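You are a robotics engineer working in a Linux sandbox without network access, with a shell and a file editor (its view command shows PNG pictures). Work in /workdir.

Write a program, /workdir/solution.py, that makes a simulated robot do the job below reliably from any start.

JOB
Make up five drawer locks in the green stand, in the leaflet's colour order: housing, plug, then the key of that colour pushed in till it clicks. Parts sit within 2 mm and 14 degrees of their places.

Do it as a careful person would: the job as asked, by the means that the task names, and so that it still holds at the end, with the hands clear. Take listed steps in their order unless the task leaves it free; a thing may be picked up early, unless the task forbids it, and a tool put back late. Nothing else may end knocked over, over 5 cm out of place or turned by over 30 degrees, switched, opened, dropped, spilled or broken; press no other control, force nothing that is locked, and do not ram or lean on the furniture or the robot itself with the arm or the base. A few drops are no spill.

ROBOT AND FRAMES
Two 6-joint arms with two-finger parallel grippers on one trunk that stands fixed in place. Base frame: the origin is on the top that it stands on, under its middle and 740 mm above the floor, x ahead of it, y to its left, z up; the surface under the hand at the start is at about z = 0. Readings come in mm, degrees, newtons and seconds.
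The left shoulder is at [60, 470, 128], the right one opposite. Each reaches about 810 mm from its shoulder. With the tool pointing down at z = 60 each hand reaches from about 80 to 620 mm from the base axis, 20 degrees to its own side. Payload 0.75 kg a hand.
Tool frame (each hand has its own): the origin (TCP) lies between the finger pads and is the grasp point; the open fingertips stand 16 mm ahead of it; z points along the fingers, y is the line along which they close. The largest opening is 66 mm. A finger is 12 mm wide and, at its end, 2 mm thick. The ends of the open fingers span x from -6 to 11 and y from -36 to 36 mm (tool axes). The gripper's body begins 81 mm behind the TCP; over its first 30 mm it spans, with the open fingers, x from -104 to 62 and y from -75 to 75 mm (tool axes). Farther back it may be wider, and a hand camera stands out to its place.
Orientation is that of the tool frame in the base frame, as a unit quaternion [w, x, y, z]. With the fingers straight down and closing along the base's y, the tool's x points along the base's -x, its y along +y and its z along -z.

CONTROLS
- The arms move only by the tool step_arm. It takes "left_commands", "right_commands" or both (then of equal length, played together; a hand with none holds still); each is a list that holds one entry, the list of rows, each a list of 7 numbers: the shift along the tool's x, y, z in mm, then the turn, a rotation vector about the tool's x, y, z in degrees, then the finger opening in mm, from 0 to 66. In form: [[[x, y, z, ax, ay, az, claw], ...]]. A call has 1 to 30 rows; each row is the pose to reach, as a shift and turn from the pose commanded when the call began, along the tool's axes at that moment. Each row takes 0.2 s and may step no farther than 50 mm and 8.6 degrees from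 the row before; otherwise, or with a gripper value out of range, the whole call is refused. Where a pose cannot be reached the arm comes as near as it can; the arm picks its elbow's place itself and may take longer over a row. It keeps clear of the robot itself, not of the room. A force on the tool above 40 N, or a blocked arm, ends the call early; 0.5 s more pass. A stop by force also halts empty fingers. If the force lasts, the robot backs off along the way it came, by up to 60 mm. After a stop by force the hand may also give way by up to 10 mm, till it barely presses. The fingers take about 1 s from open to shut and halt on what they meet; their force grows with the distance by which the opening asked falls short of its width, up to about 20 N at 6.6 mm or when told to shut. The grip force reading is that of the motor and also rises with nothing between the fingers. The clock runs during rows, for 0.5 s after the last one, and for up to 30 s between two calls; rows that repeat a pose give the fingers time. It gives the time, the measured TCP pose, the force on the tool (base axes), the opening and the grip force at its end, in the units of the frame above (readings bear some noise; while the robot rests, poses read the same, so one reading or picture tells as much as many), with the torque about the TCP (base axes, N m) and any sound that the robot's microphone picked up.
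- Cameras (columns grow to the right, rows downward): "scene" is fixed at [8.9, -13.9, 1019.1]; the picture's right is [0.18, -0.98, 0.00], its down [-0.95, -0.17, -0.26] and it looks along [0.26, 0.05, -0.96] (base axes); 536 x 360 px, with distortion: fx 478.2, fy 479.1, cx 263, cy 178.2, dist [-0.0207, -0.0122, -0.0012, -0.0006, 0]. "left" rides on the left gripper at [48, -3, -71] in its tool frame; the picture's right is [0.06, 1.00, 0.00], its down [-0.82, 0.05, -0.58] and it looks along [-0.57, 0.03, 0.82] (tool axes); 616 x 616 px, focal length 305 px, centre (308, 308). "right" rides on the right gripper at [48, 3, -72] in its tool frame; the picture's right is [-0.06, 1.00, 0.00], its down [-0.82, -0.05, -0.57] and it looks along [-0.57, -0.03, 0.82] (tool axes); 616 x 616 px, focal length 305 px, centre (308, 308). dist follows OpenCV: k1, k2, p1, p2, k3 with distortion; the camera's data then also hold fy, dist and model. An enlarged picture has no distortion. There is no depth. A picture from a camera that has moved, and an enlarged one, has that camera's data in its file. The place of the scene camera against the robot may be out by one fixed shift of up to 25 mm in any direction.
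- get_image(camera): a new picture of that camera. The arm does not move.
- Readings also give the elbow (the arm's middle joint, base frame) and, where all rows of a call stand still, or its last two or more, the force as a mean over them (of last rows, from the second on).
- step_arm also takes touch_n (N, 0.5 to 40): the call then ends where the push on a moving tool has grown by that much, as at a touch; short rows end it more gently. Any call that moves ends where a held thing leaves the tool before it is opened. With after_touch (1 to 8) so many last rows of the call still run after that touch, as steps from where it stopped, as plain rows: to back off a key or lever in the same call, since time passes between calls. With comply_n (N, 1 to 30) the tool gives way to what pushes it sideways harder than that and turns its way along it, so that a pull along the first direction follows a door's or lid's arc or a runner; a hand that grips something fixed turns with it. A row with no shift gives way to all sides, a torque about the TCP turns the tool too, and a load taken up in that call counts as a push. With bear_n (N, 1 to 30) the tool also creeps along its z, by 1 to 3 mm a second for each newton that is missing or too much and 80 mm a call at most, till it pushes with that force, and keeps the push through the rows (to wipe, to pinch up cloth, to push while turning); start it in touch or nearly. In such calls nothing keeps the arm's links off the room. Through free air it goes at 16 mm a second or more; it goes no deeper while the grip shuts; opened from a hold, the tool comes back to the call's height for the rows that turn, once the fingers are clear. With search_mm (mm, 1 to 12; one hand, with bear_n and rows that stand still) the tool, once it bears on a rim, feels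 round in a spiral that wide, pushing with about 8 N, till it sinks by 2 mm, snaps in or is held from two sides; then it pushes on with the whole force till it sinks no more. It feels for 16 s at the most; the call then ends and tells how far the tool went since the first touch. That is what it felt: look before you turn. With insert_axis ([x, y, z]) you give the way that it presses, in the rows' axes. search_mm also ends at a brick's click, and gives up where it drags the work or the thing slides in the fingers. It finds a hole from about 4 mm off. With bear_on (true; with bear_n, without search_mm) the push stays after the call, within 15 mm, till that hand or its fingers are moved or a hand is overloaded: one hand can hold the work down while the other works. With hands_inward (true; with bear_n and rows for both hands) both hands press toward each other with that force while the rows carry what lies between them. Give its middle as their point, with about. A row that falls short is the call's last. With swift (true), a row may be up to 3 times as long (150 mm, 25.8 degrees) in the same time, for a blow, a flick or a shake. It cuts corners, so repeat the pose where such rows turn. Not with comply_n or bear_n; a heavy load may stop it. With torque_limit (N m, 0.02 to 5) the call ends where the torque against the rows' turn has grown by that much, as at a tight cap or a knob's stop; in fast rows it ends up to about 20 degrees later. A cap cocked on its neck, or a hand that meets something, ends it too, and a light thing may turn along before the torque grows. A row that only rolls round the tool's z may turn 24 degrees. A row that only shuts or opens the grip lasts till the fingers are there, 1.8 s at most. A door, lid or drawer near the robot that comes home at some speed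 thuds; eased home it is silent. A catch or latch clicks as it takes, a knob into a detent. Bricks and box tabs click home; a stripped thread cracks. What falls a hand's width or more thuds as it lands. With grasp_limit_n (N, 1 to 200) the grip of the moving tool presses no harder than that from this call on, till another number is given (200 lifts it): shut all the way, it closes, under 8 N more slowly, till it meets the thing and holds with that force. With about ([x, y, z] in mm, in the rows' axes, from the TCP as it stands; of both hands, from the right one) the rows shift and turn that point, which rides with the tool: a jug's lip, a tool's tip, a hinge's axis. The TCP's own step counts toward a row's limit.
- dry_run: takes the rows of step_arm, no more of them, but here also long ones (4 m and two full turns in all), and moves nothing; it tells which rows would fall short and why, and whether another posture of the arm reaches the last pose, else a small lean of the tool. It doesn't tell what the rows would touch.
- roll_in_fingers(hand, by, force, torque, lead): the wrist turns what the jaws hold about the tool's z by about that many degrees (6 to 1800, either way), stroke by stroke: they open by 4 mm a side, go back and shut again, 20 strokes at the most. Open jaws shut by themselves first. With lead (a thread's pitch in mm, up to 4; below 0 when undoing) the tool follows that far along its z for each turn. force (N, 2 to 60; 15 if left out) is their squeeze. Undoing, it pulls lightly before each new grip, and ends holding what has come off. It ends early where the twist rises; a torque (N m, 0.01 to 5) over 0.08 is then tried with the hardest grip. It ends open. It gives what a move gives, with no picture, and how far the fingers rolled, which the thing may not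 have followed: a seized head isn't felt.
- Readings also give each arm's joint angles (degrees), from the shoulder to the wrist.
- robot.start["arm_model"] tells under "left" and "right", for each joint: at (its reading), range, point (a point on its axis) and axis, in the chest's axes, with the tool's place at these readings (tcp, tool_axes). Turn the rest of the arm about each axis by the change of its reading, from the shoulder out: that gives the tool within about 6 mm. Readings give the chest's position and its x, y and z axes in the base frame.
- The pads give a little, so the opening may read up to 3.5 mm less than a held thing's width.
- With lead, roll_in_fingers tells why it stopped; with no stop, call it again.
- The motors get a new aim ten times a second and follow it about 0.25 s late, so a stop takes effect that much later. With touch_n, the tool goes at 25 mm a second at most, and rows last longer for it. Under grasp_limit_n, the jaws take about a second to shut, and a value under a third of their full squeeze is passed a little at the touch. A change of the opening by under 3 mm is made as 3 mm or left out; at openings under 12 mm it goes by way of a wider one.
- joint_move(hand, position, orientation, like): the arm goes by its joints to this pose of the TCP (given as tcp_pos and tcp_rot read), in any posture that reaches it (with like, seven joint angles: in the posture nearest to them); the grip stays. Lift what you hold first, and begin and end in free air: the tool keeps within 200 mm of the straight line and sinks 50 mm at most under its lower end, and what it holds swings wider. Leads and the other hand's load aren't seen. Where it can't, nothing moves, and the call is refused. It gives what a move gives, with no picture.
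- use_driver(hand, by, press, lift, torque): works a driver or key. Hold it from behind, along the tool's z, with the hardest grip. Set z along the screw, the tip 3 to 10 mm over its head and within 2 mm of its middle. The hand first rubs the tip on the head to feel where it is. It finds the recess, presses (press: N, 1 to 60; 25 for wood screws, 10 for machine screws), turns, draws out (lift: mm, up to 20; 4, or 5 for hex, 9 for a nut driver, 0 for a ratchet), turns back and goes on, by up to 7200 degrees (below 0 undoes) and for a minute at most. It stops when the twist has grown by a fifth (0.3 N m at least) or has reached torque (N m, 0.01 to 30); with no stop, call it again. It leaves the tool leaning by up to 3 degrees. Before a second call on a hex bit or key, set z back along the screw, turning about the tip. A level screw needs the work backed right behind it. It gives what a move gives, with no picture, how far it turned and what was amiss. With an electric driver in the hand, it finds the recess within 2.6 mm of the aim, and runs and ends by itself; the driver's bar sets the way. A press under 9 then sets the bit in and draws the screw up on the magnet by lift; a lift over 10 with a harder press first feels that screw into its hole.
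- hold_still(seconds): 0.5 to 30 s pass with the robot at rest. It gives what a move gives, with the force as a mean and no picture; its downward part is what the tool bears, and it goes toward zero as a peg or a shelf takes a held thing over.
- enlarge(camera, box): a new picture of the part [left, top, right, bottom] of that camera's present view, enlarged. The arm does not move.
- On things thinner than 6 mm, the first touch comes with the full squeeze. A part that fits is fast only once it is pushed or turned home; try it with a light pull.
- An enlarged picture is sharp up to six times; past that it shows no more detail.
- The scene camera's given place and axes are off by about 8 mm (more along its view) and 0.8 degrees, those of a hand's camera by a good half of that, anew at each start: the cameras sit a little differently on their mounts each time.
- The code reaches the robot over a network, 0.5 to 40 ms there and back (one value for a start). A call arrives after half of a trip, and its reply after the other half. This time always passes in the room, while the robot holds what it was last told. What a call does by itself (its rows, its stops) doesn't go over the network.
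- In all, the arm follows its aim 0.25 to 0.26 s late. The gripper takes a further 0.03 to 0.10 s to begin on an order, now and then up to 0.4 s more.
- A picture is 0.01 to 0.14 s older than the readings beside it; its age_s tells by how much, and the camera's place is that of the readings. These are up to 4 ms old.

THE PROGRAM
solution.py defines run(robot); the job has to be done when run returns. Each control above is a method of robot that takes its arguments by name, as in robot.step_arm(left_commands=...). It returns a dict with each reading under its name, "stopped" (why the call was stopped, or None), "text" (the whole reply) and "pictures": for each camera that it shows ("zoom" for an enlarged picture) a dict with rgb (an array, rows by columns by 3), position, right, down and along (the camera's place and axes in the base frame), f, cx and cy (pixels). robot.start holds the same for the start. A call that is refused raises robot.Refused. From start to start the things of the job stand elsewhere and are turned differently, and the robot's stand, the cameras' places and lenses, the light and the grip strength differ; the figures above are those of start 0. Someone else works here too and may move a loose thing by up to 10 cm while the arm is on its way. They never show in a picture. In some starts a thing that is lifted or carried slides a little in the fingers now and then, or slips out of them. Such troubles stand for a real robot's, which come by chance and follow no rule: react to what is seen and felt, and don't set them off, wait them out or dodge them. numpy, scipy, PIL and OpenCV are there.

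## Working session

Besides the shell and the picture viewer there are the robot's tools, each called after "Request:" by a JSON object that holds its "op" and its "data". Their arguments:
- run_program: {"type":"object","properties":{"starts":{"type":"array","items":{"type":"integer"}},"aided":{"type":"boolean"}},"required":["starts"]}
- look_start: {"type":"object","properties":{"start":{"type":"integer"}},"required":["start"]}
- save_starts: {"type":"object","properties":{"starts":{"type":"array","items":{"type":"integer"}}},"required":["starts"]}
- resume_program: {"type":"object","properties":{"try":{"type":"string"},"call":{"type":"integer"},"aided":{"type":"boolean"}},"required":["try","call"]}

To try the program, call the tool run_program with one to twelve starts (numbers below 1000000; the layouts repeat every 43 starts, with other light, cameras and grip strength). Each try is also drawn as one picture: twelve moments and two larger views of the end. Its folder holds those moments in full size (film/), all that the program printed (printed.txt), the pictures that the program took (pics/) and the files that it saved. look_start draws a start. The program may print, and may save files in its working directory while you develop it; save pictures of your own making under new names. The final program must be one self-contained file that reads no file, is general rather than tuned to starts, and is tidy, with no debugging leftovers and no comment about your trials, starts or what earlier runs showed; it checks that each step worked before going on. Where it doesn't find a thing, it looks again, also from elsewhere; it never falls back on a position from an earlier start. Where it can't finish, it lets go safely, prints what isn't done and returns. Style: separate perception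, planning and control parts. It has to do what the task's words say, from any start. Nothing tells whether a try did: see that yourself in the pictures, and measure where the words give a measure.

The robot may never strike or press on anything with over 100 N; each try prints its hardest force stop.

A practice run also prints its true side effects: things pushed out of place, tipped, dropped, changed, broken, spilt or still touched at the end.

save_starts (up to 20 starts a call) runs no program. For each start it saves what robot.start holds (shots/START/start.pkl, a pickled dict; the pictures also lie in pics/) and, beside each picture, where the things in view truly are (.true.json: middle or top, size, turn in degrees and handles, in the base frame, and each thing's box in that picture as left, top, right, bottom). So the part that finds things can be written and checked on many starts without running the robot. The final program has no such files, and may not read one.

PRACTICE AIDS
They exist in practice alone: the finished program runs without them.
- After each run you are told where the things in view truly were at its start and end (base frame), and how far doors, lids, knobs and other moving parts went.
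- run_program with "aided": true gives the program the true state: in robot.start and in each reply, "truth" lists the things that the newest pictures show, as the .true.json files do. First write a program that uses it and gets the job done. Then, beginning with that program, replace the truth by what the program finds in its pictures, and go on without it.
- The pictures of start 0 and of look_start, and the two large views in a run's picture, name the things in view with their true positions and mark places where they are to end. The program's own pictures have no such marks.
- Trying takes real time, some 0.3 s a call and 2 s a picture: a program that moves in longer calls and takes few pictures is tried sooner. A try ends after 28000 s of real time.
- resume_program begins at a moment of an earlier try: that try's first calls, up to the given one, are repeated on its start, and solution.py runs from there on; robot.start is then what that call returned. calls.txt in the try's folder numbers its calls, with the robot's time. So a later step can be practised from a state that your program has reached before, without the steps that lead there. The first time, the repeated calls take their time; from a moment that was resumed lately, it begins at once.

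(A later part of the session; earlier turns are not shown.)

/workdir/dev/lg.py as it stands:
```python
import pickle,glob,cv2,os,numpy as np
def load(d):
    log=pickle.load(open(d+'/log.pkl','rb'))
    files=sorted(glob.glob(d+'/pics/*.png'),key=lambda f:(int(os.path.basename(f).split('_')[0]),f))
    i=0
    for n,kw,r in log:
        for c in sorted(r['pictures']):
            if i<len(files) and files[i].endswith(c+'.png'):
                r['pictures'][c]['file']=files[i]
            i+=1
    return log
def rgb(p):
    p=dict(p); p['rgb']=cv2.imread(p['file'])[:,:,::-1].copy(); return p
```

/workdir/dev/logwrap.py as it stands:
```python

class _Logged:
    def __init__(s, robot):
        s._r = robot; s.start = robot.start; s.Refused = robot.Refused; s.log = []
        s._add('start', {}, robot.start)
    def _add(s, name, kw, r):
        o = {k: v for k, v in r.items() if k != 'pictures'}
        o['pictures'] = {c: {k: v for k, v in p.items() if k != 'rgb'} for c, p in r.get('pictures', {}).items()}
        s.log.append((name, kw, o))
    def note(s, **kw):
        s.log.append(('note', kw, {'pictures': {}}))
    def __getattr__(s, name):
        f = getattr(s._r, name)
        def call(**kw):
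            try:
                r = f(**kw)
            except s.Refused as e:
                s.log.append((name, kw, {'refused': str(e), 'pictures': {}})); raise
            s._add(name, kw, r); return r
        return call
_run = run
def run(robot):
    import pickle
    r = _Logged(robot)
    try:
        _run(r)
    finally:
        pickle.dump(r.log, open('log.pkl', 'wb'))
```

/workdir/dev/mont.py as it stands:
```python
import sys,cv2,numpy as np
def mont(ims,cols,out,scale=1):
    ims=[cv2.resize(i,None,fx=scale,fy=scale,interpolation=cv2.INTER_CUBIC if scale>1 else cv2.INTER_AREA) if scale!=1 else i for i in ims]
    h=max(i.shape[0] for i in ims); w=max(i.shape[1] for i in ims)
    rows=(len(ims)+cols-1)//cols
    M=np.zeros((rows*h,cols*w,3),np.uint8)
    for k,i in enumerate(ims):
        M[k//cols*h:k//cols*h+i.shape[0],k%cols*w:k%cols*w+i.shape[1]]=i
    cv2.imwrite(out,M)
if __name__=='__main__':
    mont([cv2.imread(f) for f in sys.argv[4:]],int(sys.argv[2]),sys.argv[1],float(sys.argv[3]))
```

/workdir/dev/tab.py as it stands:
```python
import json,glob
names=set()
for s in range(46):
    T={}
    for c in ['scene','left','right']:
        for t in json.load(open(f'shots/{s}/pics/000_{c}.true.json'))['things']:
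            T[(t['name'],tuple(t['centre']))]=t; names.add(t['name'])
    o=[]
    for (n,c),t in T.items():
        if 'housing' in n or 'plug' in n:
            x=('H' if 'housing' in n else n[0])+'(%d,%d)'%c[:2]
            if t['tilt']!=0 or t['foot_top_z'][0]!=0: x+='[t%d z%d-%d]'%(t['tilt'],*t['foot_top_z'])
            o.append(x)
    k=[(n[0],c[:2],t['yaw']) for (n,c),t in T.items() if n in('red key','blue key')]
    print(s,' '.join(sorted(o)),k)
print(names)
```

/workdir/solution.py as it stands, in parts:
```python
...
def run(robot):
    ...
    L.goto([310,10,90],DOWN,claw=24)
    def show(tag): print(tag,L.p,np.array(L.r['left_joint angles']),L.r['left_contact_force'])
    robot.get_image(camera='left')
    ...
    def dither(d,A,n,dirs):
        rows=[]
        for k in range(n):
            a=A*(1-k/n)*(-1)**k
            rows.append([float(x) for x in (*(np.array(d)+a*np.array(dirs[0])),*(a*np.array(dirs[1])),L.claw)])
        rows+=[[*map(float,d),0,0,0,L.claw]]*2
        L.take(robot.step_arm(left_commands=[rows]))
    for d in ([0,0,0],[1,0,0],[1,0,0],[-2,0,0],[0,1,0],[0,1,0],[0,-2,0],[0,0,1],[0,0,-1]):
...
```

```bash
cd /workdir; ls runs/007_start0; sed -n 5,76p runs/007_start0/printed.txt | sed 's/  */ /g; s/ 0\. / /g' | awk 'NR%1==0' | cut -c1-90
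```

```text
calls.txt
film
film.png
log.pkl
pics
printed.txt
solution.py
(0, 1) [311.3 7.6 88.2] [61.5 36.8 61.8 -0.1 80.9 61.6] [3.9, -5.9, 2.1]
(0, 1) [310.5 8.9 86.3] [61.5 36.8 62.1 -0.1 80.8 61.7] [3.7, -8.4, 0.9]
(0, 1) [309. 9.5 85. ] [61.6 36.8 62.5 -0.1 80.7 61.9] [3.9, -6.6, 0.4]
(0, 1) [307.9 9.9 82.7] [61.7 36.7 63. -0.1 80.4 62. ] [5.8, -9.0, 0.4]
(0, 1) [307. 9.4 82.2] [61.8 36.7 63.1 -0.1 80.3 62.1] [5.4, -10.0, 1.2]
(0, 1) [306. 9.6 81.8] [61.9 36.7 63.2 -0.1 80.2 62.2] [4.2, -9.2, 0.7]
(0, -1) [305.9 9.6 81.8] [61.9 36.7 63.2 80.2 62.2] [5.0, -9.4, 0.8]
(0, -1) [305.9 9.6 82.1] [61.9 36.6 63.2 80.2 62.2] [0.6, -1.3, -1.7]
(0, -1) [306.7 9.6 82.4] [61.8 36.6 63.2 80.2 62.1] [-2.3, 3.7, -1.8]
(0, -1) [307.5 9.9 83.2] [61.7 36.6 63. 80.4 62. ] [-2.4, 2.7, -2.5]
(0, -1) [309.6 10.4 84.1] [61.5 36.6 62.9 80.4 61.8] [-2.2, 4.9, -3.0]
(0, -1) [311.2 10.6 85.1] [61.4 36.6 62.7 80.4 61.6] [-2.9, 5.6, -2.0]
(0, -1) [313.1 10.4 87.2] [61.2 36.6 62.3 80.6 61.5] [-3.4, 6.2, -0.9]
(0, -1) [313.8 10.2 89. ] [61.1 36.6 61.9 80.9 61.4] [-2.9, 6.5, -2.4]
(0, -1) [315.6 9.9 91.1] [61. 36.6 61.5 81.1 61.3] [-4.5, 7.8, -2.0]
(0, -1) [316.5 9.7 91.1] [60.9 36.7 61.4 81.1 61.2] [-4.1, 6.1, -1.1]
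(0, -1) [318.5 9.5 90.8] [60.7 36.9 61. 81.2 61. ] [-4.8, 8.4, -1.3]
(0, -1) [319.2 9. 91.4] [60.7 37.1 60.5 81.5 61. ] [-5.1, 8.9, -1.0]
(0, 1) [319.2 9. 91.4] [60.7 37.1 60.5 81.5 61. ] [-1.7, 4.0, 0.0]
(0, 1) [319.2 9. 91.3] [60.7 37.2 60.5 81.5 61. ] [0.7, -1.7, 1.6]
(0, 1) [318.2 8.8 90.1] [60.8 37.1 60.8 81.3 61. ] [2.6, -5.6, 1.6]
(0, 1) [317.1 8.6 89. ] [60.9 37.1 61. 81.2 61.1] [2.5, -5.3, 1.8]
(0, 1) [315.6 9. 87.3] [61. 37.1 61.3 81. 61.2] [3.3, -5.8, 2.2]
(0, 1) [313.4 9. 85. ] [61.2 37.1 61.8 80.8 61.4] [4.3, -6.5, 1.9]
(1, 1) [312.7 10.3 82.9] [61.2 37.1 62.3 80.6 61.5] [5.0, -8.4, 1.2]
(1, 1) [311.8 11.5 80.3] [61.2 37.1 62.8 80.3 61.5] [5.6, -9.9, -0.7]
(1, 1) [311.6 12.8 79.6] [61.2 36.9 63.2 80.2 61.5] [5.3, -11.3, 0.4]
(1, 1) [311.1 14.6 79.7] [61.1 36.5 64. 79.8 61.4] [6.3, -10.4, -0.1]
(1, 1) [310.8 15.8 79.6] [61.1 36.2 64.5 79.6 61.4] [5.4, -10.6, 1.0]
(1, 1) [310.2 17. 80.6] [61.1 35.8 64.9 79.6 61.4] [6.0, -11.1, 0.4]
(1, -1) [310.3 17. 80.8] [61.1 35.8 64.9 79.6 61.4] [1.0, -2.0, -1.9]
(1, -1) [310.7 16.6 81.7] [61.1 35.8 64.8 79.7 61.4] [-1.6, 3.0, -4.2]
(1, -1) [311.1 15.3 84. ] [61.1 35.8 64.3 79.7 61.4] [-2.6, 4.2, -2.2]
(1, -1) [312. 13.5 87. ] [61.1 35.8 63.7 80. 61.4] [-3.9, 6.8, -1.5]
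(1, -1) [312.6 12.9 88.4] [61.1 35.8 63.4 80.1 61.4] [-4.8, 7.0, -1.7]
(1, -1) [313.4 10.9 91.7] [61.1 36. 62.5 80.6 61.4] [-4.6, 9.1, -1.7]
(1, -1) [312.5 9.7 91.9] [61.2 36.1 62.2 80.7 61.5] [-5.1, 7.5, -1.1]
(1, -1) [313.3 7.8 91.9] [61.3 36.6 61.4 81.1 61.5] [-4.2, 9.2, -1.4]
(1, -1) [312.8 5.7 91.5] [61.4 37. 60.7 81.4 61.7] [-4.5, 8.6, -2.5]
(1, -1) [313.4 5.1 91.3] [61.4 37.3 60.3 81.5 61.7] [-5.0, 8.5, -1.6]
(1, -1) [313.1 3.7 92.1] [61.5 37.4 59.9 81.8 61.8] [-4.5, 8.8, -1.1]
(1, -1) [312.6 2.4 91.9] [61.6 37.7 59.4 81.9 61.9] [-4.8, 8.7, -1.3]
(1, 1) [312.6 2.3 91.9] [61.6 37.7 59.4 81.9 61.9] [-2.3, 4.5, -0.9]
(1, 1) [312.4 2.7 90.4] [61.6 37.7 59.6 81.8 61.9] [2.0, -5.1, 1.4]
(1, 1) [312.2 3.3 89.3] [61.6 37.7 59.9 81.7 61.9] [4.0, -5.3, 0.9]
(1, 1) [311.7 4.7 86.3] [61.6 37.7 60.5 81.4 61.9] [3.6, -6.6, 0.7]
(1, 1) [311.4 6. 85. ] [61.5 37.7 60.8 81.3 61.8] [3.5, -8.0, 1.3]
(1, 1) [311.1 8. 81.5] [61.5 37.7 61.5 81. 61.7] [4.9, -9.7, 0.1]
(2, 1) [311.1 7.9 80.4] [61.5 37.6 61.8 80.7 61.7] [5.4, -9.2, -0.3]
(2, 1) [311.2 8. 79.2] [61.5 37.6 62.1 80.4 61.7] [5.0, -9.8, 0.7]
(2, 1) [311.1 8. 78.6] [61.5 37.6 62.3 80.2 61.7] [5.2, -8.9, 0.7]
(2, 1) [311.2 7.9 78.5] [61.4 37.5 62.3 80.1 61.7] [4.9, -8.6, 0.4]
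(2, 1) [311.4 8. 77.3] [61.4 37.5 62.6 79.8 61.7] [4.6, -8.5, 0.2]
(2, 1) [311.3 8.1 76.5] [61.4 37.5 62.8 79.5 61.7] [4.4, -7.7, 0.6]
(2, -1) [311.3 8.2 76.5] [61.4 37.5 62.8 79.5 61.7] [2.9, -7.3, 0.7]
(2, -1) [311.3 8.4 76.6] [61.4 37.5 62.8 79.5 61.7] [3.2, -4.4, -1.8]
(2, -1) [310.8 9.3 76.8] [61.4 37.5 62.8 79.8 61.7] [-1.2, 1.7, -3.3]
(2, -1) [310.8 9.4 77. ] [61.4 37.4 62.8 79.9 61.7] [1.2, -3.9, -1.9]
(2, -1) [310.8 9.9 78.4] [61.4 37.4 62.5 80.4 61.7] [-0.6, 0.6, -1.7]
(2, -1) [310.6 10.3 78.8] [61.4 37.4 62.5 80.5 61.7] [-0.6, 0.6, -3.3]
(2, -1) [310.6 10.5 80.1] [61.4 37.4 62.3 80.8 61.7] [-1.2, 1.4, -3.1]
(2, -1) [310.8 10.2 82.1] [61.4 37.4 62. 81.1 61.7] [0.0, -1.2, -3.4]
(2, -1) [310.6 10.6 82.5] [61.4 37.3 61.9 81.3 61.7] [-0.9, -0.3, -3.3]
(2, -1) [310.5 10.7 82.9] [61.4 37.3 61.9 81.5 61.7] [1.3, 0.0, -3.3]
(2, -1) [310.4 11.1 83.4] [61.4 37.3 61.9 81.6 61.7] [0.7, -0.4, -3.4]
(2, -1) [310.6 10.9 85.4] [61.4 37.2 61.5 82. 61.7] [0.2, 0.6, -3.6]
(2, 1) [310.8 10.5 86.4] [61.4 37.2 61.4 82. 61.7] [-0.2, 2.0, -3.1]
(2, 1) [311.1 10. 86.7] [61.4 37.2 61.4 81.8 61.7] [2.2, -3.0, -1.0]
(2, 1) [311.2 9.7 87. ] [61.4 37.2 61.4 81.8 61.7] [1.6, -3.6, -0.1]
(2, 1) [311.6 8.9 86.8] [61.4 37.1 61.4 81.4 61.7] [4.5, -7.9, 1.0]
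(2, 1) [311.6 8.8 86.5] [61.4 37.1 61.5 81.3 61.7] [2.2, -5.3, -0.4]
(2, 1) [311.8 8.4 85.6] [61.4 37.1 61.7 80.9 61.7] [4.9, -7.8, 1.0]
```

```bash
cd /workdir
cat > dev/cam.py <<'E'
import numpy as np, cv2
class Cam:
    def __init__(s,p):
        s.p=np.array(p['position'],float); R=np.array([p['right'],p['down'],p['along']],float).T
        u,_,vt=np.linalg.svd(R); s.R=u@vt
        s.f=p['f']; s.fy=p.get('fy',p['f']); s.c=np.array([p['cx'],p['cy']]); s.dist=p.get('dist'); s.rgb=p.get('rgb')
    def proj(s,P):
        d=(np.asarray(P,float)-s.p)@s.R; x=d[...,0]/d[...,2]; y=d[...,1]/d[...,2]
        if s.dist is not None:
            k1,k2,p1,p2,k3=s.dist; r=x*x+y*y; g=1+k1*r+k2*r*r+k3*r**3
            x,y=x*g+2*p1*x*y+p2*(r+2*x*x),y*g+p1*(r+2*y*y)+2*p2*x*y
        return np.stack([s.f*x+s.c[0],s.fy*y+s.c[1]],-1)
    def ortho(s,x0,x1,y0,y1,z,res):
        X,Y=np.meshgrid(np.arange(x1,x0,-1/res),np.arange(y1,y0,-1/res),indexing='ij')
        uv=s.proj(np.stack([X,Y,np.full_like(X,z)],-1)).astype(np.float32)-0.5
        return cv2.remap(s.rgb,uv[...,0],uv[...,1],cv2.INTER_CUBIC)
E
cat > dev/t1.py <<'E'
import sys,json; sys.path.insert(0,'dev')
from cam import *; from mont import mont
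def ld(f):
    p=json.load(open(f+'.json')); p['rgb']=cv2.imread(f+'.png'); return Cam(p)
ims=[ld(f).ortho(260,360,-220,130,40,4) for f in ['runs/006_start0/pics/013_scene','runs/005_start0/pics/010_left','runs/005_start0/pics/000_right','runs/007_start0/pics/005_left']]
mont(ims,1,'view/m1.png')
E
ls runs/007_start0/pics | head -12; python3 dev/t1.py
```

```text
000_left.json
000_left.png
000_right.json
000_right.png
000_scene.json
000_scene.png
006_left.json
006_left.png
014_left.json
014_left.png
029_left.json
029_left.pngTraceback (most recent call last):
  File "/workdir/dev/t1.py", line 5, in <module>
    ims=[ld(f).ortho(260,360,-220,130,40,4) for f in ['runs/006_start0/pics/013_scene','runs/005_start0/pics/010_left','runs/005_start0/pics/000_right','runs/007_start0/pics/005_left']]
         ~~^^^
  File "/workdir/dev/t1.py", line 4, in ld
    p=json.load(open(f+'.json')); p['rgb']=cv2.imread(f+'.png'); return Cam(p)
                ~~~~^^^^^^^^^^^
FileNotFoundError: [Errno 2] No such file or directory: 'runs/007_start0/pics/005_left.json'
```

View /workdir/view/m1.png

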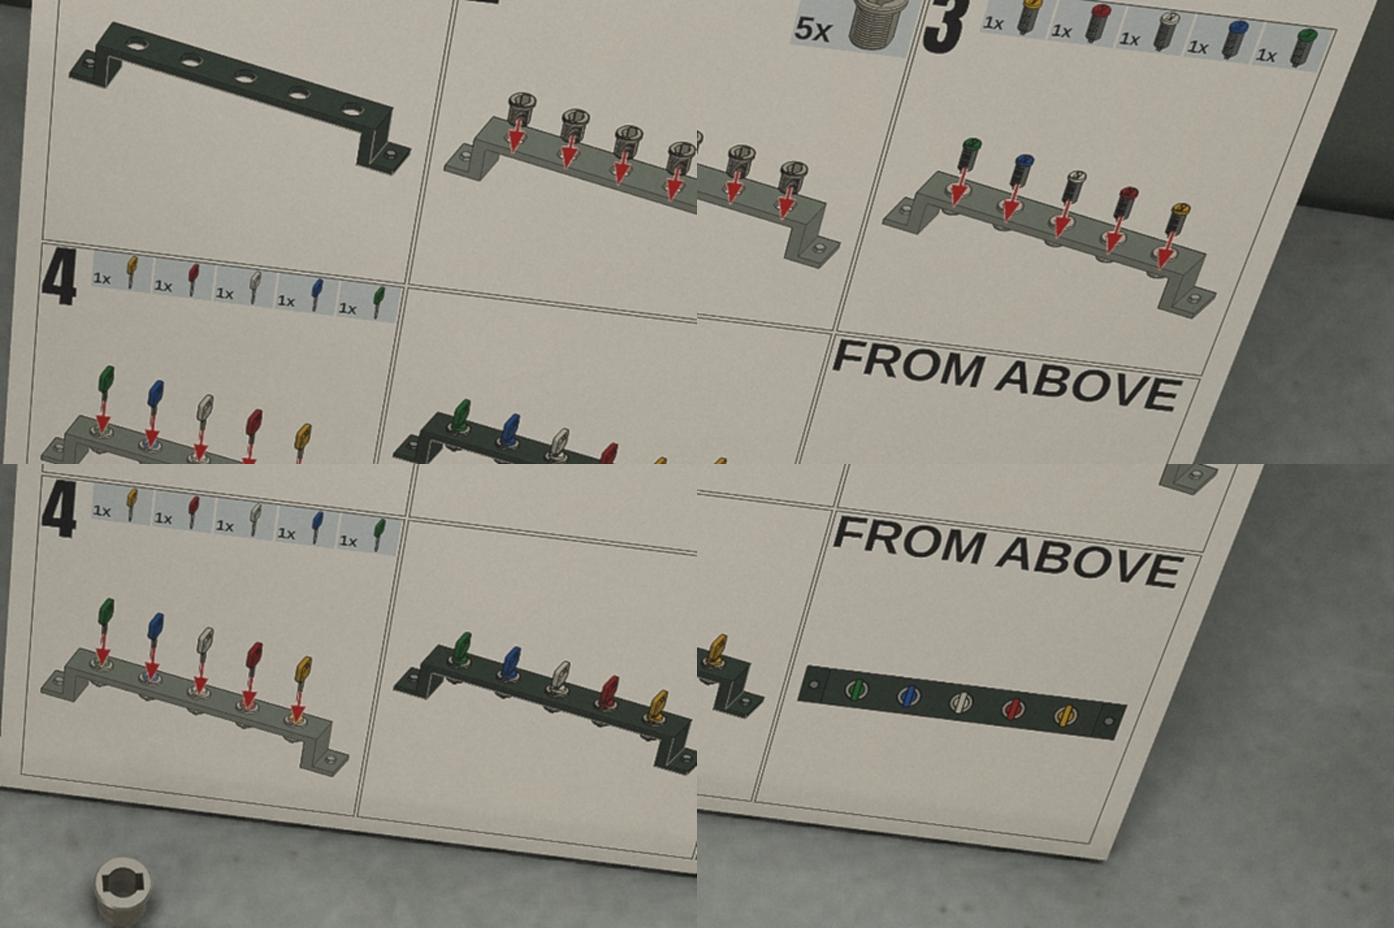

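```bash
cd /workdir; cat > dev/kin.py <<'E'
import numpy as np
from scipy.spatial.transform import Rotation as Rot
J=[0,1,3,4,5,6]
def q2R(q): return Rot.from_quat([q[1],q[2],q[3],q[0]]).as_matrix()
def rod(v):
    import cv2
    return cv2.Rodrigues(np.asarray(v,float))[0]
def logR(R): return Rot.from_matrix(R).as_rotvec()
class Kin:
    def __init__(s,start,side):
        m=start['arm_model'][side]; C=np.array(start['chest axes']).T; c=np.array(start['chest position'])
        s.at=np.array(m['at'])[J]; s.pt=np.array(m['point'])[J]@C.T+c; a=np.array(m['axis'])[J]@C.T; s.ax=a/np.linalg.norm(a,axis=1)[:,None]
        s.p=C@np.array(m['tcp'])+c; u,_,vt=np.linalg.svd(C@np.array(m['tool_axes']).T); s.R=u@vt
    def fk(s,q):
        R=np.eye(3); t=np.zeros(3); A=[];P=[]
        for j in range(6):
            A.append(R@s.ax[j]); P.append(R@s.pt[j]+t)
            Q=rod(s.ax[j]*np.radians(q[j]-s.at[j])); t=t+R@(s.pt[j]-Q@s.pt[j]); R=R@Q
        p=R@s.p+t; A=np.array(A);P=np.array(P)
        return p,R@s.R,np.vstack([np.cross(A,p-P).T*np.pi/180,A.T])
    def ik(s,p,R,q):
        q=np.array(q,float)
        for i in range(20):
            a,B,Jm=s.fk(q); d=np.linalg.solve(Jm,np.r_[p-a,np.degrees(logR(R@B.T))]); q+=d*min(1,20/abs(d).max())
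            if abs(d).max()<1e-5: break
        return q
E
cat > dev/t2.py <<'E'
import sys; sys.path.insert(0,'dev')
from kin import *; import lg
np.set_printoptions(suppress=True,precision=2,linewidth=150)
log=lg.load('runs/007_start0'); st=log[0][2]; K=Kin(st,'left')
pc=np.array(st['left_tcp_pos']); Rc=q2R(st['left_tcp_rot'])
prev=None;out=[]
for n,kw,r in log:
    if n=='step_arm' and 'left_commands' in kw:
        row=np.array(kw['left_commands'][0][-1]); pc=pc+Rc@row[:3]; Rc=Rc@rod(np.radians(row[3:6]))
        qr=np.array(r['left_joint angles'])[J]; p,R,_=K.fk(qr)
        qm=K.ik(np.array(r['left_tcp_pos']),q2R(r['left_tcp_rot']),qr); qc=K.ik(pc,Rc,qr)
        out.append(np.r_[qc,qm,p-r['left_tcp_pos']])
out=np.array(out); print(out[:,12:].mean(0),out[:,12:].std(0))
import cv2
im=np.full((600,1500,3),255,np.uint8)
for k,j in enumerate([0,1,2,4]):
    c=out[:,j]-out[:,j].mean(); l=out[:,j]-out[:,6+j]
    sx=170/abs(c).max()
    pts=np.c_[190+k*375+c*sx,300-l*200].astype(int)
    cv2.polylines(im,[pts[:74]],False,(0,0,0)); [cv2.circle(im,tuple(p),2,(0,0,255)) for p in pts]
    cv2.putText(im,'J%d +-%.2f'%(j,abs(c).max()),(k*375+50,20),0,0.6,(0,0,0))
for y in range(100,600,100): cv2.line(im,(0,y),(1500,y),(200,200,200))
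cv2.imwrite('view/m1.png',im)
E
python3 dev/t2.py; python3 -c "
import sys; sys.path.insert(0,'dev')
import ast
print(open('runs/005_start0/printed.txt').readline()[:500])"
```

```text
[ 0.08 -0.1   0.22] [0.27 0.22 0.32]
[{'name': 'drawer lock housing', 'centre': [330.0, 357.0, 12.0], 'size': [23.0, 23.0, 24.0], 'yaw': 151.0, 'tilt': 0, 'foot_top_z': [0.0, 24.0]}, {'name': 'green-capped plug', 'centre': [205.0, 242.0, 17.0], 'size': [15.0, 15.0, 33.0], 'yaw': -175.0, 'tilt': 0, 'foot_top_z': [0.0, 33.0]}, {'name': 'drawer lock housing', 'centre': [198.0, 320.0, 12.0], 'size': [23.0, 23.0, 24.0], 'yaw': -170.0, 'tilt': 0, 'foot_top_z': [0.0, 24.0]}, {'name': 'blue-capped plug', 'centre': [414.0, -18.0, 17.0], 'si
```

View /workdir/view/m1.png

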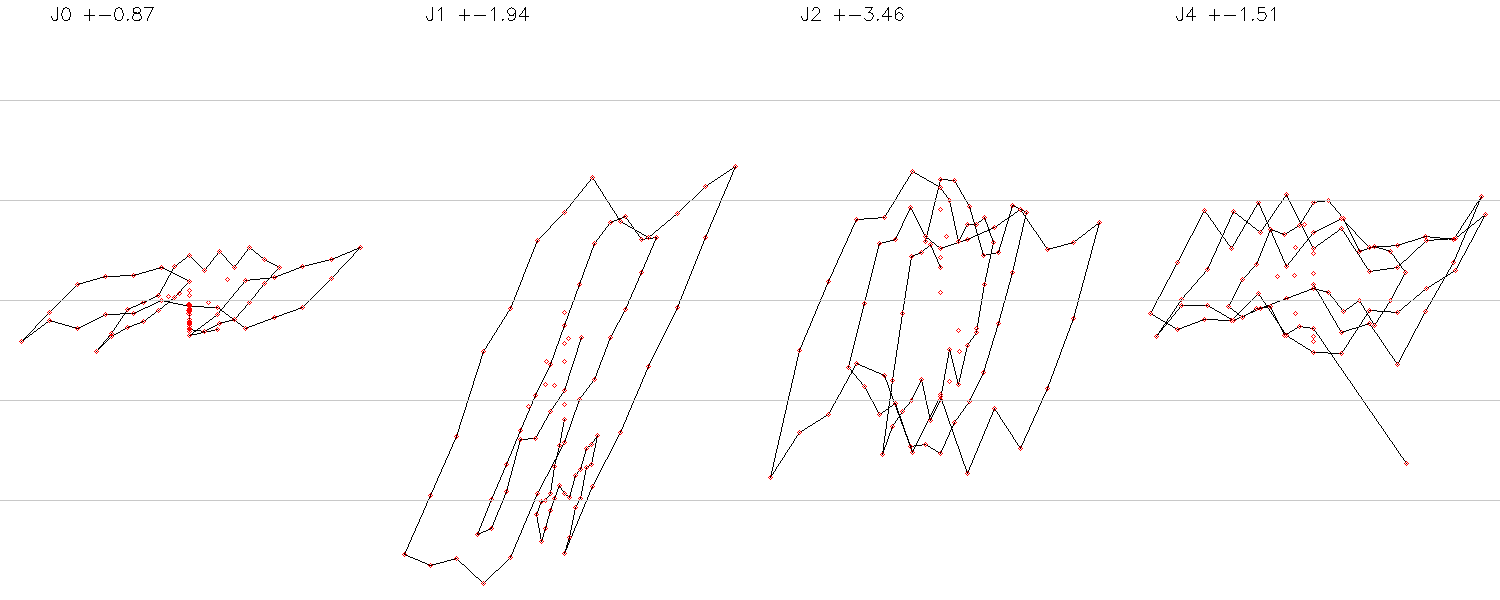

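```bash
cd /workdir; mkdir -p dev/src; cat > dev/src/00_head.py <<'E'
import numpy as np
import cv2
from scipy.spatial.transform import Rotation

# ---------------------------------------------------------------- geometry

EX, EY, EZ = np.eye(3)
DOWN = np.diag([-1.0, 1.0, -1.0])


def unit(v):
    v = np.asarray(v, float)
    return v / np.maximum(np.linalg.norm(v, axis=-1, keepdims=True), 1e-9)


def turn(vector):
    """Rotation matrix of a rotation vector in degrees."""
    return cv2.Rodrigues(np.radians(np.asarray(vector, float)))[0]


def turn_of(matrix):
    """Rotation vector, in degrees, of a rotation matrix."""
    return Rotation.from_matrix(matrix).as_rotvec(degrees=True)


def wrap(angle, period=360.0):
    return (angle + period / 2) % period - period / 2


class Pose:
    """A rigid frame: origin p and axes R (as columns)."""

    def __init__(self, p=(0, 0, 0), R=np.eye(3)):
        self.p = np.array(p, float)
        self.R = np.array(R, float)

    def __mul__(self, other):
        return Pose(self.p + self.R @ other.p, self.R @ other.R)

    def __call__(self, points):
        return np.asarray(points, float) @ self.R.T + self.p

    def inv(self):
        return Pose(-self.R.T @ self.p, self.R.T)

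    def shifted(self, shift):
        return Pose(self.p + shift, self.R)

    def nudged(self, step):
        """Shifted by step[:3] and turned about its origin by step[3:], in the outer axes."""
        return Pose(self.p + step[:3], turn(step[3:]) @ self.R)

    def minus(self, other):
        return np.r_[self.p - other.p, turn_of(self.R @ other.R.T)]

    @property
    def yaw(self):
        return float(np.degrees(np.arctan2(self.R[1, 0], self.R[0, 0])))


def upright(x, y, z, yaw=0.0):
    return Pose((x, y, z), turn(EZ * yaw))


def orthonormal(matrix):
    u, _, vt = np.linalg.svd(matrix)
    return u @ vt

E
cat > dev/src/50_arm.py <<'E'

# ---------------------------------------------------------------- control

JOINTS = [0, 1, 3, 4, 5, 6]
DEAD_BAND = np.array([0.12, 0.8, 0.48, 0.2, 0.25, 0.2])


class Chain:
    """Kinematics of one arm, from the model that the robot gives of itself."""

    def __init__(self, start, side):
        model = start["arm_model"][side]
        chest = Pose(start["chest position"], orthonormal(np.array(start["chest axes"]).T))
        self.rest = np.array(model["at"])[JOINTS]
        self.low, self.high = np.array(model["range"])[JOINTS].T
        self.points = chest(np.array(model["point"])[JOINTS])
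        self.axes = unit(np.array(model["axis"])[JOINTS] @ chest.R.T)
        self.tool = chest * Pose(model["tcp"], orthonormal(np.array(model["tool_axes"]).T))

    def links(self, q):
        R, t = np.eye(3), np.zeros(3)
        axes, points = np.empty((6, 3)), np.empty((6, 3))
        for j in range(6):
            axes[j], points[j] = R @ self.axes[j], R @ self.points[j] + t
            R = R @ turn(self.axes[j] * (q[j] - self.rest[j]))
            t = points[j] - R @ self.points[j]
        return Pose(t, R) * self.tool, axes, points

    def pose(self, q):
        return self.links(q)[0]

    def jacobian(self, q):
        tool, axes, points = self.links(q)
        return tool, np.vstack([np.radians(np.cross(axes, tool.p - points)).T, axes.T])

    def solve(self, goal, seed):
        q = np.array(seed, float)
        for _ in range(30):
            tool, jac = self.jacobian(q)
            step = np.linalg.solve(jac.T @ jac + 1e-4 * np.eye(6), jac.T @ goal.minus(tool))
            q += step * min(1.0, 25.0 / max(np.abs(step).max(), 1e-9))
            if np.abs(step).max() < 2e-3:
                return q
        return None


class Arm:
    def __init__(self, robot, side):
        self.robot, self.side = robot, side
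        self.chain = Chain(robot.start, side)
        self.claw = 66.0
        self.lag = np.zeros(6)
        self.read(robot.start)

    def read(self, reply):
        self.reply = reply
        w, x, y, z = reply[self.side + "_tcp_rot"]
        read = Pose(reply[self.side + "_tcp_pos"], Rotation.from_quat([x, y, z, w]).as_matrix())
        q = np.array(reply[self.side + "_joint angles"])[JOINTS]
        tool, jac = self.chain.jacobian(q)
        self.q = q + np.linalg.solve(jac.T @ jac + np.eye(6), jac.T @ read.minus(tool))
        self.pose = self.chain.pose(self.q)
        self.width = reply[self.side + "_grip_width"]
        self.force = np.array(reply[self.side + "_contact_force"])

    def send(self, aims, claw=None, **options):
        if claw is not None:
            self.claw = float(claw)
        back = self.chain.pose(self.q + self.lag).inv()
        rows = []
        for aim in aims:
            step = back * self.chain.pose(aim)
            rows.append([float(v) for v in (*step.p, *turn_of(step.R), self.claw)])
        before = self.q
        reply = self.robot.step_arm(**{self.side + "_commands": [rows]}, **options)
        self.read(reply)
        moved = self.q - before
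        trust = np.clip((np.abs(moved) - 0.1) / 3.0, 0, 1) * 0.7 + 0.3 * (np.abs(moved) > 0.1)
        self.lag = aims[-1] - self.q
        self.lag += trust * (np.sign(moved) * DEAD_BAND - self.lag)
        return reply

    def line(self, goal, step=35.0, swing=6.5):
        gap = goal.minus(self.pose)
        n = int(max(1, np.ceil(np.linalg.norm(gap[:3]) / step), np.ceil(np.linalg.norm(gap[3:]) / swing)))
        path = [self.q]
        for k in range(1, n + 1):
            path.append(self.chain.solve(self.pose.nudged(gap * k / n), path[-1]))
        return path

    def follow(self, path, claw=None, **options):
        for first in range(0, len(path) - 1, 28):
            lag, aims = self.lag.copy(), []
            piece = path[first:first + 29]
            for a, b in zip(piece, piece[1:]):
                way = np.sign(b - a) * (np.abs(b - a) > 0.02)
                lag += way * np.maximum(0.85 * DEAD_BAND - way * lag, 0)
                aims.append(b + lag)
            reply = self.send(aims + aims[-1:], claw, **options)
        return reply

    def go(self, goal, claw=None, step=35.0, **options):
        return self.follow(self.line(goal, step), claw, **options)

E
cat > dev/build.py <<'E'
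import sys,glob
final='--final' in sys.argv
extra=[a for a in sys.argv[1:] if a.endswith('.py')]
src=''.join(open(f).read() for f in sorted(glob.glob('dev/src/*.py')))
for f in extra: src+='\n'+open(f).read()
if not final: src+=open('dev/logwrap.py').read()
open('solution.py','w').write(src.rstrip()+'\n')
compile(src,'solution.py','exec')
E
cat > dev/x1.py <<'E'
def run(robot):
    np.set_printoptions(suppress=True,precision=2,linewidth=150)
    L=Arm(robot,'left'); R=Arm(robot,'right')
    rng=np.random.default_rng(1)
    def tp(x,y,z,yaw=0,tx=0,ty=0): return Pose((x,y,z),turn([tx,ty,0])@turn(EZ*yaw)@DOWN)
    L.go(tp(250,480,250)); R.go(tp(250,-480,250))
    sc=robot.get_image(camera='scene')['pictures']['scene']
    for A,sg in ((L,1),(R,-1)):
        A.go(tp(250,sg*100,220))
        for w in (66,40,24,12,0):
            A.send([A.q+A.lag]*4,claw=w)
            robot.get_image(camera=A.side)
            if w in(24,12): robot.enlarge(camera=A.side,box=[228,200,388,360])
        A.send([A.q+A.lag]*4,claw=66)
        for i in range(14):
            g=tp(rng.uniform(270,340),sg*rng.uniform(20,150) if i<10 else sg*rng.uniform(150,300),rng.uniform(110,200),rng.uniform(-70,70),rng.uniform(-25,5)*sg,rng.uniform(-10,15))
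            if sg<0: g.p[1]-=40
            r=A.go(g); e=[A.pose.minus(g)[:3]]
            if i<6:
                for k in range(4):
                    A.go(g); e.append(A.pose.minus(g)[:3])
            print(A.side,i,r['stopped'],*e)
            robot.get_image(camera=A.side)
        A.go(tp(250,sg*480,250))
E
python3 dev/build.py dev/x1.py
```

```text
(no output)
```

Request:
{"op": "run_program", "data": {"starts": [0,7], "aided": true}}

```text
start 0: the program ran to its end; ended at 149 s after 137 calls; force stops 0; side effects: none; picture: runs/008_start0/film.png
truly, at the start (base frame, mm): drawer lock housing middle [330.0, 357.0, 12.0], turned 151.0 degrees; green-capped plug middle [205.0, 242.0, 17.0], turned -175.0 degrees; drawer lock housing middle [198.0, 320.0, 12.0], turned -170.0 degrees; blue-capped plug middle [414.0, -18.0, 17.0], turned -106.0 degrees; drawer lock housing middle [376.0, -60.0, 12.0], turned -88.0 degrees; white-capped plug middle [436.0, -111.0, 17.0], turned 31.0 degrees; drawer lock housing middle [249.0, -1.0, 12.0], turned -19.0 degrees; red-capped plug middle [213.0, 4.0, 17.0], turned -97.0 degrees; drawer lock housing middle [449.0, 51.0, 12.0], turned 14.0 degrees; yellow-capped plug middle [239.0, 264.0, 17.0], turned -106.0 degrees; green key middle [326.0, -330.0, 31.0], turned -83.0 degrees; blue key middle [339.0, -437.0, 31.0], turned -83.0 degrees; white key middle [330.0, -366.0, 31.0], turned -83.0 degrees; red key middle [321.0, -295.0, 31.0], turned -83.0 degrees; yellow key middle [335.0, -402.0, 31.0], turned -83.0 degrees; shell board middle [285.0, 210.0, 6.0], turned -90.0 degrees
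truly, at the end (base frame, mm): drawer lock housing middle [330.0, 357.0, 12.0], turned 151.0 degrees; green-capped plug middle [205.0, 242.0, 17.0], turned -175.0 degrees; drawer lock housing middle [198.0, 320.0, 12.0], turned -170.0 degrees; blue-capped plug middle [414.0, -18.0, 17.0], turned -106.0 degrees; drawer lock housing middle [376.0, -60.0, 12.0], turned -88.0 degrees; white-capped plug middle [436.0, -111.0, 17.0], turned 31.0 degrees; drawer lock housing middle [249.0, -1.0, 12.0], turned -19.0 degrees; red-capped plug middle [213.0, 4.0, 17.0], turned -97.0 degrees; drawer lock housing middle [449.0, 51.0, 12.0], turned 14.0 degrees; yellow-capped plug middle [239.0, 264.0, 17.0], turned -106.0 degrees; green key middle [326.0, -330.0, 31.0], turned -83.0 degrees; blue key middle [339.0, -437.0, 31.0], turned -83.0 degrees; white key middle [330.0, -366.0, 31.0], turned -83.0 degrees; red key middle [321.0, -295.0, 31.0], turned -83.0 degrees; yellow key middle [335.0, -402.0, 31.0], turned -83.0 degrees; key holder middle [330.0, -366.0, 16.0], turned -83.0 degrees
left 0 None [ 1.19 -0.18  3.12] [ 0.47  0.53 -0.17] [-0.83  0.53 -1.38] [ 0.16 -0.95 -0.17] [0.69 0.23 1.33]
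left 1 None [-0.45  0.11 -2.47] [ 0.56 -0.8  -0.56] [-0.03 -0.01  0.05] [-0.03 -0.01 -0.25] [-0.23  0.39 -0.25]
left 2 None [-0.8   0.21  1.82] [ 0.22  0.2  -0.78] [-0.97 -0.01  0.51] [ 0.22 -1.    0.43] [ 0.82 -0.2  -0.28]
left 3 None [-1.42  0.48 -1.81] [ 1.06 -1.21  1.56] [ 0.86 -0.81  0.27] [-1.33  0.28 -1.63] [ 0.55  1.7  -0.54]
left 4 None [0.89 2.38 0.6 ] [-0.92  0.27 -0.52] [ 0.49 -0.34 -0.79] [-0.33 -1.71 -0.8 ] [-1.32 -1.03  0.49]
left 5 None [-0.12 -0.96  0.08] [ 0.78 -0.48 -1.6 ] [-0.51 -0.47 -0.5 ] [0.19 0.33 1.89] [-0.42  0.21  2.89]
left 6 None [ 0.04 -0.73 -1.23]
left 7 None [-0.2   1.57  0.72]
left 8 None [0.86 0.34 0.5 ]
left 9 None [-1.48 -2.54 -1.36]
left 10 None [1.12 2.24 0.18]
left 11 None [-0.46 -0.7   2.74]
left 12 None [-0.23 -0.21 -3.85]
left 13 None [-0.16 -1.14  2.46]
right 0 None [-0.48 -0.85 -0.49] [-0.79 -0.04 -0.38] [-1.2   0.35  1.32] [ 0.4  -0.45  0.6 ] [ 0.01 -0.04  0.  ]
right 1 None [-0.3   1.11  1.04] [-0.1  -1.8   0.24] [-0.19 -0.49 -0.55] [0.6  0.9  1.34] [-0.79 -1.29 -1.16]
right 2 None [ 0.79 -0.2   0.87] [-0.51  0.91 -1.43] [0.6  1.91 1.16] [1.88 1.41 0.86] [-0.12  0.41 -0.44]
right 3 None [-0.41 -1.01 -2.12] [-0.71 -0.01 -0.11] [ 0.99 -0.21  0.28] [0.19 0.08 0.48] [-0.61 -0.13 -0.21]
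right 4 None [-0.63  0.52  0.68] [ 0.97 -0.18 -0.71] [-1.44 -0.49 -0.22] [ 0.76 -0.19  0.48] [0.86 1.11 0.08]
right 5 None [-0.25  0.03 -0.75] [-0.65 -0.18  7.34] [ 1.64 -1.17  3.44] [ 0.64 -0.28  1.44] [-0.15 -0.07  0.24]
right 6 None [0.24 0.46 2.32]
right 7 None [-0.68 -0.48 -2.44]
right 8 None [0.18 0.01 1.9 ]
right 9 None [-0.38 -0.55  1.46]
right 10 None [-1.62  0.36  1.65]
right 11 None [ 1.54 -0.05 -2.96]
right 12 None [ 0.64 -1.43  0.34]
right 13 None [-0.68  2.54 -1.02]

start 7: the program ran to its end; ended at 149 s after 137 calls; force stops 0; side effects: none; picture: runs/008_start7/film.png
truly, at the start (base frame, mm): drawer lock housing middle [326.0, 201.0, 10.0], turned 82.0 degrees; green-capped plug middle [209.0, 72.0, 17.0], turned -57.0 degrees; drawer lock housing middle [262.0, 134.0, 12.0], turned -82.0 degrees; blue-capped plug middle [406.0, 96.0, 17.0], turned 142.0 degrees; drawer lock housing middle [444.0, 275.0, 12.0], turned 147.0 degrees; white-capped plug middle [424.0, 431.0, 17.0], turned -84.0 degrees; drawer lock housing middle [459.0, 203.0, 12.0], turned -5.0 degrees; red-capped plug middle [248.0, -44.0, 17.0], turned 122.0 degrees; drawer lock housing middle [459.0, 48.0, 12.0], turned 34.0 degrees; yellow-capped plug middle [241.0, 440.0, 17.0], turned -130.0 degrees; green key middle [236.0, -274.0, 31.0], turned -113.0 degrees; blue key middle [194.0, -373.0, 31.0], turned -113.0 degrees; white key middle [222.0, -307.0, 31.0], turned -113.0 degrees; red key middle [250.0, -241.0, 31.0], turned -113.0 degrees; yellow key middle [208.0, -340.0, 31.0], turned -113.0 degrees; plug holder middle [385.0, 310.0, 12.0], turned -90.0 degrees
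truly, at the end (base frame, mm): drawer lock housing middle [326.0, 201.0, 10.0], turned 82.0 degrees; green-capped plug middle [209.0, 72.0, 17.0], turned -57.0 degrees; drawer lock housing middle [262.0, 134.0, 12.0], turned -82.0 degrees; blue-capped plug middle [406.0, 96.0, 17.0], turned 142.0 degrees; drawer lock housing middle [444.0, 275.0, 12.0], turned 147.0 degrees; white-capped plug middle [424.0, 431.0, 17.0], turned -84.0 degrees; drawer lock housing middle [459.0, 203.0, 12.0], turned -5.0 degrees; red-capped plug middle [248.0, -44.0, 17.0], turned 122.0 degrees; drawer lock housing middle [459.0, 48.0, 12.0], turned 34.0 degrees; yellow-capped plug middle [241.0, 440.0, 17.0], turned -130.0 degrees; green key middle [236.0, -274.0, 31.0], turned -113.0 degrees; blue key middle [194.0, -373.0, 31.0], turned -113.0 degrees; white key middle [222.0, -307.0, 31.0], turned -113.0 degrees; red key middle [250.0, -241.0, 31.0], turned -113.0 degrees; yellow key middle [208.0, -340.0, 31.0], turned -113.0 degrees; key holder middle [222.0, -307.0, 16.0], turned -113.0 degrees
left 0 None [-1.53  1.24  2.22] [-0.04  0.24 -2.98] [ 0.16  0.64 -0.67] [ 0.07 -0.26  1.23] [-0.34  0.14 -1.28]
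left 1 None [ 0.66 -0.38 -0.07] [ 0.76 -0.38  0.43] [-0.52 -0.01 -0.85] [-0.74  0.39  1.03] [ 1.05 -0.4   0.03]
left 2 None [-1.58 -0.09  1.72] [-0.58  0.6  -2.48] [ 0.92 -0.29 -0.09] [-0.08  0.1   0.62] [ 0.01 -0.19 -1.08]
left 3 None [ 0.56  0.39 -0.92] [ 0.36 -0.41  3.57] [ 0.16 -0.4  -0.74] [0.16 0.61 0.37] [0.85 0.82 0.47]
left 4 None [ 0.79  1.07 -0.61] [-0.41 -0.23 -1.22] [-0.3   0.07 -1.2 ] [ 0.68 -0.72 -0.1 ] [-0.3  -0.13 -0.21]
left 5 None [-0.53 -0.46  0.5 ] [-1.03  0.15 -2.11] [ 0.48  0.54 -2.01] [ 2.27  0.34 -0.81] [-0.23 -0.56  0.79]
left 6 None [-0.27  0.18  1.67]
left 7 None [-0.12  0.51 -1.29]
left 8 None [-0.16 -0.55  2.4 ]
left 9 None [-1.39 -0.71 -2.46]
left 10 None [0.51 0.45 0.88]
left 11 None [0.63 0.39 0.44]
left 12 None [-0.03  0.78 -2.55]
left 13 None [-0.68 -0.63  1.98]
right 0 None [ 0.1   0.15 -0.08] [ 0.2   0.34 -0.09] [ 0.1  -1.36 -0.29] [-0.89  0.14  0.6 ] [-0.29  0.86  1.81]
right 1 None [ 0.8  -0.    0.34] [ 0.5  -0.19 -0.16] [-0.1   0.21 -0.17] [ 1.   -0.3  -0.16] [-0.5  -0.4  -0.56]
right 2 None [ 0.37 -0.29  1.27] [ 0.79  1.12 -0.82] [1.5  1.02 0.27] [-1.12 -1.09  0.27] [ 0.58  1.   -0.83]
right 3 None [ 0.19  0.76 -0.01] [ 1.08 -0.62  0.18] [-1.82  0.47 -0.51] [ 0.59 -0.63 -0.62] [ 0.18 -0.52  0.38]
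right 4 None [-0.63  0.51 -0.01] [ 0.56 -1.18 -0.71] [-0.45 -0.3   0.28] [-0.24  0.    0.58] [-0.53  1.41  0.18]
right 5 None [-0.55 -0.48  0.34] [0.45 0.22 1.24] [ 0.43  0.42 -1.17] [0.44 0.02 1.74] [ 0.75 -0.17  0.84]
right 6 None [-1.36 -1.64  8.03]
right 7 None [-0.78  1.71 -1.94]
right 8 None [ 1.58 -1.09 -0.1 ]
right 9 None [-0.37  0.23  1.06]
right 10 None [-1.04  0.26  2.36]
right 11 None [ 1.14  0.13 -3.37]
right 12 None [-0.86 -1.04  2.52]
right 13 None [ 0.63  0.94 -2.73]
```

```bash
cd /workdir; ls runs; grep -h -E "^(left|right) [0-5] " runs/008*/printed.txt | cut -c1-170
```

```text
002_start1
005_start0
006_start0
007_start0
008_start0
008_start7
left 0 None [ 1.19 -0.18  3.12] [ 0.47  0.53 -0.17] [-0.83  0.53 -1.38] [ 0.16 -0.95 -0.17] [0.69 0.23 1.33]
left 1 None [-0.45  0.11 -2.47] [ 0.56 -0.8  -0.56] [-0.03 -0.01  0.05] [-0.03 -0.01 -0.25] [-0.23  0.39 -0.25]
left 2 None [-0.8   0.21  1.82] [ 0.22  0.2  -0.78] [-0.97 -0.01  0.51] [ 0.22 -1.    0.43] [ 0.82 -0.2  -0.28]
left 3 None [-1.42  0.48 -1.81] [ 1.06 -1.21  1.56] [ 0.86 -0.81  0.27] [-1.33  0.28 -1.63] [ 0.55  1.7  -0.54]
left 4 None [0.89 2.38 0.6 ] [-0.92  0.27 -0.52] [ 0.49 -0.34 -0.79] [-0.33 -1.71 -0.8 ] [-1.32 -1.03  0.49]
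left 5 None [-0.12 -0.96  0.08] [ 0.78 -0.48 -1.6 ] [-0.51 -0.47 -0.5 ] [0.19 0.33 1.89] [-0.42  0.21  2.89]
right 0 None [-0.48 -0.85 -0.49] [-0.79 -0.04 -0.38] [-1.2   0.35  1.32] [ 0.4  -0.45  0.6 ] [ 0.01 -0.04  0.  ]
right 1 None [-0.3   1.11  1.04] [-0.1  -1.8   0.24] [-0.19 -0.49 -0.55] [0.6  0.9  1.34] [-0.79 -1.29 -1.16]
right 2 None [ 0.79 -0.2   0.87] [-0.51  0.91 -1.43] [0.6  1.91 1.16] [1.88 1.41 0.86] [-0.12  0.41 -0.44]
right 3 None [-0.41 -1.01 -2.12] [-0.71 -0.01 -0.11] [ 0.99 -0.21  0.28] [0.19 0.08 0.48] [-0.61 -0.13 -0.21]
right 4 None [-0.63  0.52  0.68] [ 0.97 -0.18 -0.71] [-1.44 -0.49 -0.22] [ 0.76 -0.19  0.48] [0.86 1.11 0.08]
right 5 None [-0.25  0.03 -0.75] [-0.65 -0.18  7.34] [ 1.64 -1.17  3.44] [ 0.64 -0.28  1.44] [-0.15 -0.07  0.24]
left 0 None [-1.53  1.24  2.22] [-0.04  0.24 -2.98] [ 0.16  0.64 -0.67] [ 0.07 -0.26  1.23] [-0.34  0.14 -1.28]
left 1 None [ 0.66 -0.38 -0.07] [ 0.76 -0.38  0.43] [-0.52 -0.01 -0.85] [-0.74  0.39  1.03] [ 1.05 -0.4   0.03]
left 2 None [-1.58 -0.09  1.72] [-0.58  0.6  -2.48] [ 0.92 -0.29 -0.09] [-0.08  0.1   0.62] [ 0.01 -0.19 -1.08]
left 3 None [ 0.56  0.39 -0.92] [ 0.36 -0.41  3.57] [ 0.16 -0.4  -0.74] [0.16 0.61 0.37] [0.85 0.82 0.47]
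left 4 None [ 0.79  1.07 -0.61] [-0.41 -0.23 -1.22] [-0.3   0.07 -1.2 ] [ 0.68 -0.72 -0.1 ] [-0.3  -0.13 -0.21]
left 5 None [-0.53 -0.46  0.5 ] [-1.03  0.15 -2.11] [ 0.48  0.54 -2.01] [ 2.27  0.34 -0.81] [-0.23 -0.56  0.79]
right 0 None [ 0.1   0.15 -0.08] [ 0.2   0.34 -0.09] [ 0.1  -1.36 -0.29] [-0.89  0.14  0.6 ] [-0.29  0.86  1.81]
right 1 None [ 0.8  -0.    0.34] [ 0.5  -0.19 -0.16] [-0.1   0.21 -0.17] [ 1.   -0.3  -0.16] [-0.5  -0.4  -0.56]
right 2 None [ 0.37 -0.29  1.27] [ 0.79  1.12 -0.82] [1.5  1.02 0.27] [-1.12 -1.09  0.27] [ 0.58  1.   -0.83]
right 3 None [ 0.19  0.76 -0.01] [ 1.08 -0.62  0.18] [-1.82  0.47 -0.51] [ 0.59 -0.63 -0.62] [ 0.18 -0.52  0.38]
right 4 None [-0.63  0.51 -0.01] [ 0.56 -1.18 -0.71] [-0.45 -0.3   0.28] [-0.24  0.    0.58] [-0.53  1.41  0.18]
right 5 None [-0.55 -0.48  0.34] [0.45 0.22 1.24] [ 0.43  0.42 -1.17] [0.44 0.02 1.74] [ 0.75 -0.17  0.84]
```

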